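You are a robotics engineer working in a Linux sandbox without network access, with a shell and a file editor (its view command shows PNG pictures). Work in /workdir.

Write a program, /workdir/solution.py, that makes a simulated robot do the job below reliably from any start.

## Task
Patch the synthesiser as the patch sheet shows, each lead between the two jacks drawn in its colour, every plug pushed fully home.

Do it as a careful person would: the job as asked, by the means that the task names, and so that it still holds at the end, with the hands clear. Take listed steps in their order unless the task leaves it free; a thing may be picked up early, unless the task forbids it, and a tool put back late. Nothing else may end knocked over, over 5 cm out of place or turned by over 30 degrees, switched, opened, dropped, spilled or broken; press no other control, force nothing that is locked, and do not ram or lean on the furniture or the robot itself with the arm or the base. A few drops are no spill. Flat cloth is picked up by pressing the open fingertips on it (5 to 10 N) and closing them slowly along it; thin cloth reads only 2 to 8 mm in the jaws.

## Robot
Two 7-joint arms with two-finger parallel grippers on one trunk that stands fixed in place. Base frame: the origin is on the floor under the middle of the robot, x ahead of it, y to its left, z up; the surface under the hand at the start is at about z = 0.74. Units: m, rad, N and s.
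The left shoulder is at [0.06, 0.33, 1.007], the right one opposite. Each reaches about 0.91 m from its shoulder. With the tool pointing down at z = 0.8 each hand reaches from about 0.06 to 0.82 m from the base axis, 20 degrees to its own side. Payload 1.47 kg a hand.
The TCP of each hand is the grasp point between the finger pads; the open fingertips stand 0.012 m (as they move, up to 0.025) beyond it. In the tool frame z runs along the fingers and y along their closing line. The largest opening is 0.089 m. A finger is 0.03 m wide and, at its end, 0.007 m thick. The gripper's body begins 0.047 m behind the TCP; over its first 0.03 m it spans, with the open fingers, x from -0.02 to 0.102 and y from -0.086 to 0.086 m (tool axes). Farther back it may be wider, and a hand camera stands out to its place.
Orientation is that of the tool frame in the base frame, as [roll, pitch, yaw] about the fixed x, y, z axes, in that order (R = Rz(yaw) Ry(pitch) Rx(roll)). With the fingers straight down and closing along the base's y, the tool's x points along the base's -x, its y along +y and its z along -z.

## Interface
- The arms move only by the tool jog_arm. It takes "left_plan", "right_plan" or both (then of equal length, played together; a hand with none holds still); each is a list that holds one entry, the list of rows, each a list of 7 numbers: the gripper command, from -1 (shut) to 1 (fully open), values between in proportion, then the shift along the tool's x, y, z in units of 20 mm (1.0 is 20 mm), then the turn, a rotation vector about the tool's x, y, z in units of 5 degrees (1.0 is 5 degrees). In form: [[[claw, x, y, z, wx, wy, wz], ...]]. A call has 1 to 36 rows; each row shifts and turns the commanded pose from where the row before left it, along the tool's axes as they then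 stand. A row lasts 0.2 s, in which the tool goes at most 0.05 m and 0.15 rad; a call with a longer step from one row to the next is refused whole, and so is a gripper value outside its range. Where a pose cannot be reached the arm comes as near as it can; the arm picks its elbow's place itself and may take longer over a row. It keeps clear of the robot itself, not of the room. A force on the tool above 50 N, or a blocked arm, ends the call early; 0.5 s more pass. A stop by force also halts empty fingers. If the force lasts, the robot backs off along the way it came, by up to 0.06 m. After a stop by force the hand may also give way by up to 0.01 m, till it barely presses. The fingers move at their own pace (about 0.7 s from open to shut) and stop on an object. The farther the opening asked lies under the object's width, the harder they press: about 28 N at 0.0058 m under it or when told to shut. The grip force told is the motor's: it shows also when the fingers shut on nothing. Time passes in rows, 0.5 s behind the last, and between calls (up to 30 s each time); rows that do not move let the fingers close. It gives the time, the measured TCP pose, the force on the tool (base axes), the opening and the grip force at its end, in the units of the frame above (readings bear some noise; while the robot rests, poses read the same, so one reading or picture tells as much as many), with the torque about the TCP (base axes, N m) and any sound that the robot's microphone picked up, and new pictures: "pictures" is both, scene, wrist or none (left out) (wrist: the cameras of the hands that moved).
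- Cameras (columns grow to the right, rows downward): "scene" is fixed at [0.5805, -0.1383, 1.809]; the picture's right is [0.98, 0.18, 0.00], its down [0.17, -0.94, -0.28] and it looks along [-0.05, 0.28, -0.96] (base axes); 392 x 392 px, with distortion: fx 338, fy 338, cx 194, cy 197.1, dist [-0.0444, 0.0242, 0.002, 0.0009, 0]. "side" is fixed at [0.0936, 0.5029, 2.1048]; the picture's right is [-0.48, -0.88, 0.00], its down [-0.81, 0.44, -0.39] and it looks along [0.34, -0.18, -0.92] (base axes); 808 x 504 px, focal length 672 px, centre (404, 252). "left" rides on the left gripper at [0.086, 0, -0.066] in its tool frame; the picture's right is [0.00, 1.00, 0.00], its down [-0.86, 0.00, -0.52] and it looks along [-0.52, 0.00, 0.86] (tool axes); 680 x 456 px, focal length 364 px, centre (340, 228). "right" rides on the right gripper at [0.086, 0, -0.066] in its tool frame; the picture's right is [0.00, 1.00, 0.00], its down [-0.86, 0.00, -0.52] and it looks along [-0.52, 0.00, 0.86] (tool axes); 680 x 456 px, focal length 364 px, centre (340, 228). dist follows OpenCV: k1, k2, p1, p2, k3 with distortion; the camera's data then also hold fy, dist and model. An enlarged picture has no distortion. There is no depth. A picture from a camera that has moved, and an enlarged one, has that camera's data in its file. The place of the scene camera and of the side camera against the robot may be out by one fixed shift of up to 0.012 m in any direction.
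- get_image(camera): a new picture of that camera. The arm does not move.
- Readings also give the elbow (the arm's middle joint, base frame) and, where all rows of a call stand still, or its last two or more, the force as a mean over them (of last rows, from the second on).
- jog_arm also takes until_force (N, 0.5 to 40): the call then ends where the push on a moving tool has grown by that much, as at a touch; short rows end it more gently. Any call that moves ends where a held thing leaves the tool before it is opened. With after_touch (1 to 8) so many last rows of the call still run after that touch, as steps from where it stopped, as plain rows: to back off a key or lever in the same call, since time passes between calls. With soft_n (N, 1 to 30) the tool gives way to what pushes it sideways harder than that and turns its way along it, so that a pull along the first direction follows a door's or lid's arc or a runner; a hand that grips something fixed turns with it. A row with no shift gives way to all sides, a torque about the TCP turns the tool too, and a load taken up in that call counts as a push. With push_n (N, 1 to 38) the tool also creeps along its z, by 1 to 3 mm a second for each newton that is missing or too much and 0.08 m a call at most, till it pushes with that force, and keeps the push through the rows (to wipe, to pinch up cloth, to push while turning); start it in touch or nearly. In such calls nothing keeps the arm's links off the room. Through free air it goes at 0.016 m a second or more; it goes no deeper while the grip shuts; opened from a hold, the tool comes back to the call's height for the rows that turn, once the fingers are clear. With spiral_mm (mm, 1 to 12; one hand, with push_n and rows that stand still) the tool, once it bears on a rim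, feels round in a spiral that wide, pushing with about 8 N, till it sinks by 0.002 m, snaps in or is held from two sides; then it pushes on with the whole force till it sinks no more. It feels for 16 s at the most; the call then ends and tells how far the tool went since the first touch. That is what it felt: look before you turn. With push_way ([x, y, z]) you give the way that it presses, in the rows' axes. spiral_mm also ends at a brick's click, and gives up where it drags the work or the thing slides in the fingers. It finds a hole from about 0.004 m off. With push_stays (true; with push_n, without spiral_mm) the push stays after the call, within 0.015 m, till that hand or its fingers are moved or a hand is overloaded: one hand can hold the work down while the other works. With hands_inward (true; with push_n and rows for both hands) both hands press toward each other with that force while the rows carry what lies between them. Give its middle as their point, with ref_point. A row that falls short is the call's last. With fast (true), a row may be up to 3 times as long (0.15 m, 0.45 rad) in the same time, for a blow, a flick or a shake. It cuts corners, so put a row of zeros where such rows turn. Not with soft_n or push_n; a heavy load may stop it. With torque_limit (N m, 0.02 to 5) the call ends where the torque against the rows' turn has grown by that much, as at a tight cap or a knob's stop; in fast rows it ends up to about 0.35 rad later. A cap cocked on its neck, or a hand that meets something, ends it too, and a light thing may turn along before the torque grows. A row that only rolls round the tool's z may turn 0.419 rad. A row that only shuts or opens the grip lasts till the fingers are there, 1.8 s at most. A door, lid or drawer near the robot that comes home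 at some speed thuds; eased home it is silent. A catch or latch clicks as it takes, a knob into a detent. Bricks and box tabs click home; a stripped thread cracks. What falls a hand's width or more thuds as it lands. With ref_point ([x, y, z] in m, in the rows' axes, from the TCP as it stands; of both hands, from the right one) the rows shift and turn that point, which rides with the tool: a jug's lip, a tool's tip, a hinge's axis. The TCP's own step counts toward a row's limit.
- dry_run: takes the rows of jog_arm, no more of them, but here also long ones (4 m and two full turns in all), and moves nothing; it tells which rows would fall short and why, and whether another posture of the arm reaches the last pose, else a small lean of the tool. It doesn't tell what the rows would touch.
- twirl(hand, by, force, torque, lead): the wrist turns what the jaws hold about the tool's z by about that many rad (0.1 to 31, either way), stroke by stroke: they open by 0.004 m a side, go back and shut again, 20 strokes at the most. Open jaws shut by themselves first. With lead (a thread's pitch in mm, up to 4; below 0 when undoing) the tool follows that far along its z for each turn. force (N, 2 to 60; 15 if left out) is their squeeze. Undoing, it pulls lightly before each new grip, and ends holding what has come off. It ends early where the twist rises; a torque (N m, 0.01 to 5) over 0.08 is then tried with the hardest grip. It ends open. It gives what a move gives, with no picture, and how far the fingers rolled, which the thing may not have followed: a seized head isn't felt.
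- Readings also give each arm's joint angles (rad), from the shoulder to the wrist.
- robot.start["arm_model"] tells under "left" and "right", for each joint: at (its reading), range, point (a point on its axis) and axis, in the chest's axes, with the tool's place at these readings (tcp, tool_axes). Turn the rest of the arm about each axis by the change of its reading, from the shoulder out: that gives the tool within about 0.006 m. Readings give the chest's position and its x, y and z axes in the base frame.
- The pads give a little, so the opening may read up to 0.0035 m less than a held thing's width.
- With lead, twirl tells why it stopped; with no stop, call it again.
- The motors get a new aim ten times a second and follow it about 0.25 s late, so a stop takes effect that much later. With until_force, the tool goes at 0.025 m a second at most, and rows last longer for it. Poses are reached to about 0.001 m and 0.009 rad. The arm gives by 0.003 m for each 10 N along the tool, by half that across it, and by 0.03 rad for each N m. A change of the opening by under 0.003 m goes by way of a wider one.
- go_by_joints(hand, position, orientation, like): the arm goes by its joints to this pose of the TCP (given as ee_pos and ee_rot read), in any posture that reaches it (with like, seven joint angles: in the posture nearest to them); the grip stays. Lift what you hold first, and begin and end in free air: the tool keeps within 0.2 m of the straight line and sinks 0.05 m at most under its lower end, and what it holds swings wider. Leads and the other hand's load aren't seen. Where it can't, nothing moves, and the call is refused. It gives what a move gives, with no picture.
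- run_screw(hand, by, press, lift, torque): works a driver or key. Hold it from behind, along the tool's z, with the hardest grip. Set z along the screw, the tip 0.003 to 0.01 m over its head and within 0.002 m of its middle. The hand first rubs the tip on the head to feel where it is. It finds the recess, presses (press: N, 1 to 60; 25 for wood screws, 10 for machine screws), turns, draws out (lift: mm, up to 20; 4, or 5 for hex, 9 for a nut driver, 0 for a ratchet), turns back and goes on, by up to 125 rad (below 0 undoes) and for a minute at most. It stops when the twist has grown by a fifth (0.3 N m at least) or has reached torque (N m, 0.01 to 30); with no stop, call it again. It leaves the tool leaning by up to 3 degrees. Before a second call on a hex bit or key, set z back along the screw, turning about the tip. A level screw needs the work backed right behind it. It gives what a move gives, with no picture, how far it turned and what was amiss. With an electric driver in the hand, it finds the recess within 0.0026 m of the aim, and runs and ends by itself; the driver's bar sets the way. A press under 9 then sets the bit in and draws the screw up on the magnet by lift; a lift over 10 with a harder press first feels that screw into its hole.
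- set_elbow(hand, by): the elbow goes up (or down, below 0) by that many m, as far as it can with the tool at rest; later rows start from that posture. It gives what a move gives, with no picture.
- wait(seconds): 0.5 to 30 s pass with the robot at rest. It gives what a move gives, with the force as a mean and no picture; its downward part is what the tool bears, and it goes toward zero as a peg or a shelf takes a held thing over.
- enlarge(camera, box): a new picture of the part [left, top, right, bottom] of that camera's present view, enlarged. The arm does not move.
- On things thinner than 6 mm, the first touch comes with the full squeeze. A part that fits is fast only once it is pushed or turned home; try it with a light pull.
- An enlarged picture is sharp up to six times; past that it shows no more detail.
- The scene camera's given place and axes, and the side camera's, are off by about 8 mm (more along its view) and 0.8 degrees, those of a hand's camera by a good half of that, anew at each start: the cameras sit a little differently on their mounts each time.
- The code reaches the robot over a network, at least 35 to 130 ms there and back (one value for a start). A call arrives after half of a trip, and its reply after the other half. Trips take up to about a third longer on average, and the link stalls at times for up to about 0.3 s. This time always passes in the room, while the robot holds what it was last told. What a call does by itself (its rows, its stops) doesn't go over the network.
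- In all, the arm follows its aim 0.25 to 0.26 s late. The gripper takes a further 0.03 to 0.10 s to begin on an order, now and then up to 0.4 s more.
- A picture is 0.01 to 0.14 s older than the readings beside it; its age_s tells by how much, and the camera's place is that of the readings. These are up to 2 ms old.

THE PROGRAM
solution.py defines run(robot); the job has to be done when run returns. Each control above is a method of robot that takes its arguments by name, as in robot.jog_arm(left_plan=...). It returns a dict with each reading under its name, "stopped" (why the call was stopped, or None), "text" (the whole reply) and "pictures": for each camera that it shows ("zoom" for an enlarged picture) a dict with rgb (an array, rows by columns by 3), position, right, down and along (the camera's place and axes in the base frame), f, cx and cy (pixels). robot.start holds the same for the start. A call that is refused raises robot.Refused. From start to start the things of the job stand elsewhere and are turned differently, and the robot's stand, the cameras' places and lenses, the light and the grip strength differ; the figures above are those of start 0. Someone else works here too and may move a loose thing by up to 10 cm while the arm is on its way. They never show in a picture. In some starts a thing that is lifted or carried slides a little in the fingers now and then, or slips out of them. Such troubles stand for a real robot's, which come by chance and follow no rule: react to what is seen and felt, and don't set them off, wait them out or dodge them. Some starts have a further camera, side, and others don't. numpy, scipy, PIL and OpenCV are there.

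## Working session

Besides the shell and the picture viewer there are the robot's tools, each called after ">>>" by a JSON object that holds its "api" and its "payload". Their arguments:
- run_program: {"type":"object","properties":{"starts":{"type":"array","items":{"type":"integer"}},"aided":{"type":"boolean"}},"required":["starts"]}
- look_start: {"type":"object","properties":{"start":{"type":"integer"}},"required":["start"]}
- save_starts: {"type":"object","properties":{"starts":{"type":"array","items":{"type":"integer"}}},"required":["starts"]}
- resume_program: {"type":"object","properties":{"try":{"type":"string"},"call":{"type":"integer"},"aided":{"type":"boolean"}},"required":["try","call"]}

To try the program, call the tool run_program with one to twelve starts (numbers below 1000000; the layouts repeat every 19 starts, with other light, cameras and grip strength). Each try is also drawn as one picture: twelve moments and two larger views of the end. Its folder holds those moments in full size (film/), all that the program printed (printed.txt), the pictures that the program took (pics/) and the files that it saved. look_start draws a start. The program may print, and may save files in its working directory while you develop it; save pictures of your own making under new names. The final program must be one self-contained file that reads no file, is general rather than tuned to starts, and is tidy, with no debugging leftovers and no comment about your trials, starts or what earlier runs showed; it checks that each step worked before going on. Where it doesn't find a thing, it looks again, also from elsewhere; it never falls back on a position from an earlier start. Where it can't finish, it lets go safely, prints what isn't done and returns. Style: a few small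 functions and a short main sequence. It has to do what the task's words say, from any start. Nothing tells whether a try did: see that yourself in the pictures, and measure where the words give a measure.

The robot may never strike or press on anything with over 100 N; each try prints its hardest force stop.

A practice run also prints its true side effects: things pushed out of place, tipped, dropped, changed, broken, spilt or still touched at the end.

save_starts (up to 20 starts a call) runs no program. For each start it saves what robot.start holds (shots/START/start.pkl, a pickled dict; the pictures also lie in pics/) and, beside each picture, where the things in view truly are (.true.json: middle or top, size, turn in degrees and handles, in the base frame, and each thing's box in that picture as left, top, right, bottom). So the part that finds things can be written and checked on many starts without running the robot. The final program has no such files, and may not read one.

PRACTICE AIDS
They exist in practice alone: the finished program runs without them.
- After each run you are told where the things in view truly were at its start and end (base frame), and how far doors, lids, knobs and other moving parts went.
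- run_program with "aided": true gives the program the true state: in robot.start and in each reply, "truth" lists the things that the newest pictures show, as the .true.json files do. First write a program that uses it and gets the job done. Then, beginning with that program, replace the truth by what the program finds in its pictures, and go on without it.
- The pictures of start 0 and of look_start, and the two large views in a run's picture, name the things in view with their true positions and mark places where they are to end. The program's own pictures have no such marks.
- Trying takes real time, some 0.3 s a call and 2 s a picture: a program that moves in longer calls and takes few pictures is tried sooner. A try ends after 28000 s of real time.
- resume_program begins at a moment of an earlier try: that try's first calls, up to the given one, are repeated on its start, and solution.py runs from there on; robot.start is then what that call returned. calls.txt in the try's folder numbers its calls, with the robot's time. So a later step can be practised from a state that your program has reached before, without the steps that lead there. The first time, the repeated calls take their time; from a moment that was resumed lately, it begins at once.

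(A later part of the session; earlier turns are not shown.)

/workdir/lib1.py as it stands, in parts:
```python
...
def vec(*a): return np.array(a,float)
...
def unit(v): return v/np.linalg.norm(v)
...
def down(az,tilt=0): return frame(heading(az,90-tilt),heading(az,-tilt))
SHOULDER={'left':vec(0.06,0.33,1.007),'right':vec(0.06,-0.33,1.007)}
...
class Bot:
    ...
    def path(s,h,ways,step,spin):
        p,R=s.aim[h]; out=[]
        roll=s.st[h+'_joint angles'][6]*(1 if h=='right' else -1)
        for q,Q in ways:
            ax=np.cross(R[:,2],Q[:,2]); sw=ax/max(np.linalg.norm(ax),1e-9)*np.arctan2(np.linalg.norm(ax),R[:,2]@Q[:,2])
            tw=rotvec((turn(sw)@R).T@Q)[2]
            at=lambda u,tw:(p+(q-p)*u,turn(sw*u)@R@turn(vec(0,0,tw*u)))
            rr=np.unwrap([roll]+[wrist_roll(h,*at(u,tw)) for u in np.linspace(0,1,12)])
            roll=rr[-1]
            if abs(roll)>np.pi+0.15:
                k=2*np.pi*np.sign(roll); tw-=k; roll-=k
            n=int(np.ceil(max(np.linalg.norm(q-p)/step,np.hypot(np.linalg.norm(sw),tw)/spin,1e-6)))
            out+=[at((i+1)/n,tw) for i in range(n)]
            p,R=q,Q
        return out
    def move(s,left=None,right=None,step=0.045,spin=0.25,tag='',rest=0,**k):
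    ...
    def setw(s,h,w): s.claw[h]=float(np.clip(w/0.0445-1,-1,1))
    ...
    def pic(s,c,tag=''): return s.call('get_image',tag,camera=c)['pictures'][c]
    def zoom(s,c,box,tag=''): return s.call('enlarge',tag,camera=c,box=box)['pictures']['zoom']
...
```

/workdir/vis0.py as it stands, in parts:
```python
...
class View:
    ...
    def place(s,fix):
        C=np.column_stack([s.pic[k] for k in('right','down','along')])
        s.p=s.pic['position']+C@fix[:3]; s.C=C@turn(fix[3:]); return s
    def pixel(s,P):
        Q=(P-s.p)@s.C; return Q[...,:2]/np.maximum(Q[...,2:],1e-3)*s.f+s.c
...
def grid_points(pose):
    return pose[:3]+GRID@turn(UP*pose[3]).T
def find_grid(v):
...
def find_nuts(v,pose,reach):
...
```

View /workdir/v/a.png

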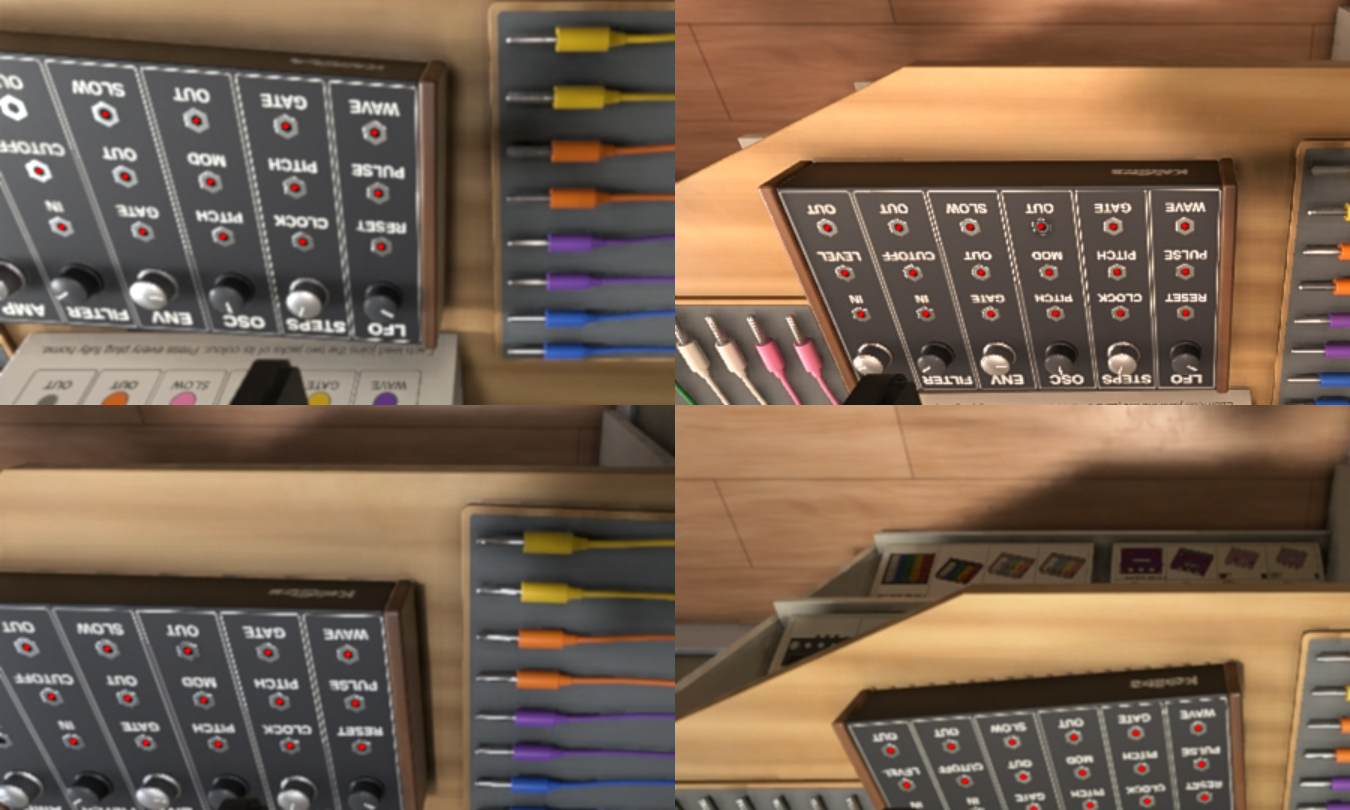

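```bash
cd /workdir; sed -i 's/if abs(roll)>np.pi+0.15:/if abs(roll)>np.pi:/' lib1.py; cat > e4.py <<'E'
CAM=vec(0.086,0,-0.066)
def aim_camera(target,R,dist,ahead=22,side=0):
    a=np.radians(ahead)
    return target-R@(CAM+dist*unit(vec(-np.sin(a),side,np.cos(a)))),R
def calibrate(shots,pose):
    fix={h:np.zeros(6) for h in SHOULDER}
    for reach in (0.012,0.003):
        seen=[(h,v,find_nuts(v.place(fix[h]),pose,reach)) for h,v in shots]
        def misfit(x):
            J=grid_points(x[:4]); f={'left':x[4:10],'right':x[10:]}
            r=[(v.place(f[h]).pixel(J[[n[0] for n in nuts]])-[n[1] for n in nuts]).ravel() for h,v,nuts in seen if nuts]
            return np.concatenate(r+[x[4:]/np.tile([.008]*3+[.016]*3,2)])
        s=least_squares(misfit,np.r_[pose,fix['left'],fix['right']],loss='soft_l1',f_scale=0.5,x_scale=0.01)
        pose,fix=s.x[:4],{'left':s.x[4:10],'right':s.x[10:]}
        print('CAL',[len(n[2]) for n in seen],'rms %.2f'%np.median(np.abs(s.fun)),pose,(s.x[4:]*1000).round(1))
    return pose,fix
def run(robot):
    b=Bot(robot); shots=[]
    def look(h,tag=''):
        v=View(b.pic(h,tag)); shots.append((h,v)); return v
    b.setw('left',0.01); b.setw('right',0.01)
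    b.move(left=(vec(0.50,0.16,1.08),down(180)),right=(vec(0.5,-0.25,1.02),down(170)),spin=0.4)
    sc,pose=find_grid(look('left','over')); S=pose[:3]; print('GRID',sc,pose)
    b.move(left=(S+vec(0.06,0,0.26),down(180))); b.pic('left','sheet')
    for az,t,d in((-143,0,.24),(-90,45,.25),(37,0,.24)):
        b.move(left=aim_camera(S,down(az,t),d),spin=0.35); look('left')
    b.move(left=aim_camera(S+vec(0.05,0.26,-0.04),down(-90,15),0.3),spin=0.35); b.pic('left','ltray')
    b.move(left=aim_camera(S+vec(0.05,0.25,-0.04),down(-90),0.17,30)); b.pic('left','ltray2')
    b.move(left=(S+vec(-0.1,0.22,0.3),down(-90)))
    for az,t,d in((180,0,.26),(90,25,.25),(-90,-30,.27)):
        b.move(right=aim_camera(S-vec(0,0.05,0),down(az,t),d),spin=0.35); look('right')
    pose,fix=calibrate(shots,pose)
    b.move(right=aim_camera(S+vec(0.11,-0.35,-0.04),down(175),0.3),spin=0.35); b.pic('right','rtray')
    b.move(right=aim_camera(S+vec(0.11,-0.33,-0.04),down(175),0.17,30)); b.pic('right','rtray2')
    b.zoom('right',[227,130,453,282])
    pickle.dump((pose,fix),open('cal.pkl','wb'))
E
(cat lib1.py; tail -n +2 vis0.py; cat e4.py) > solution.py
```

```text
(no output)
```

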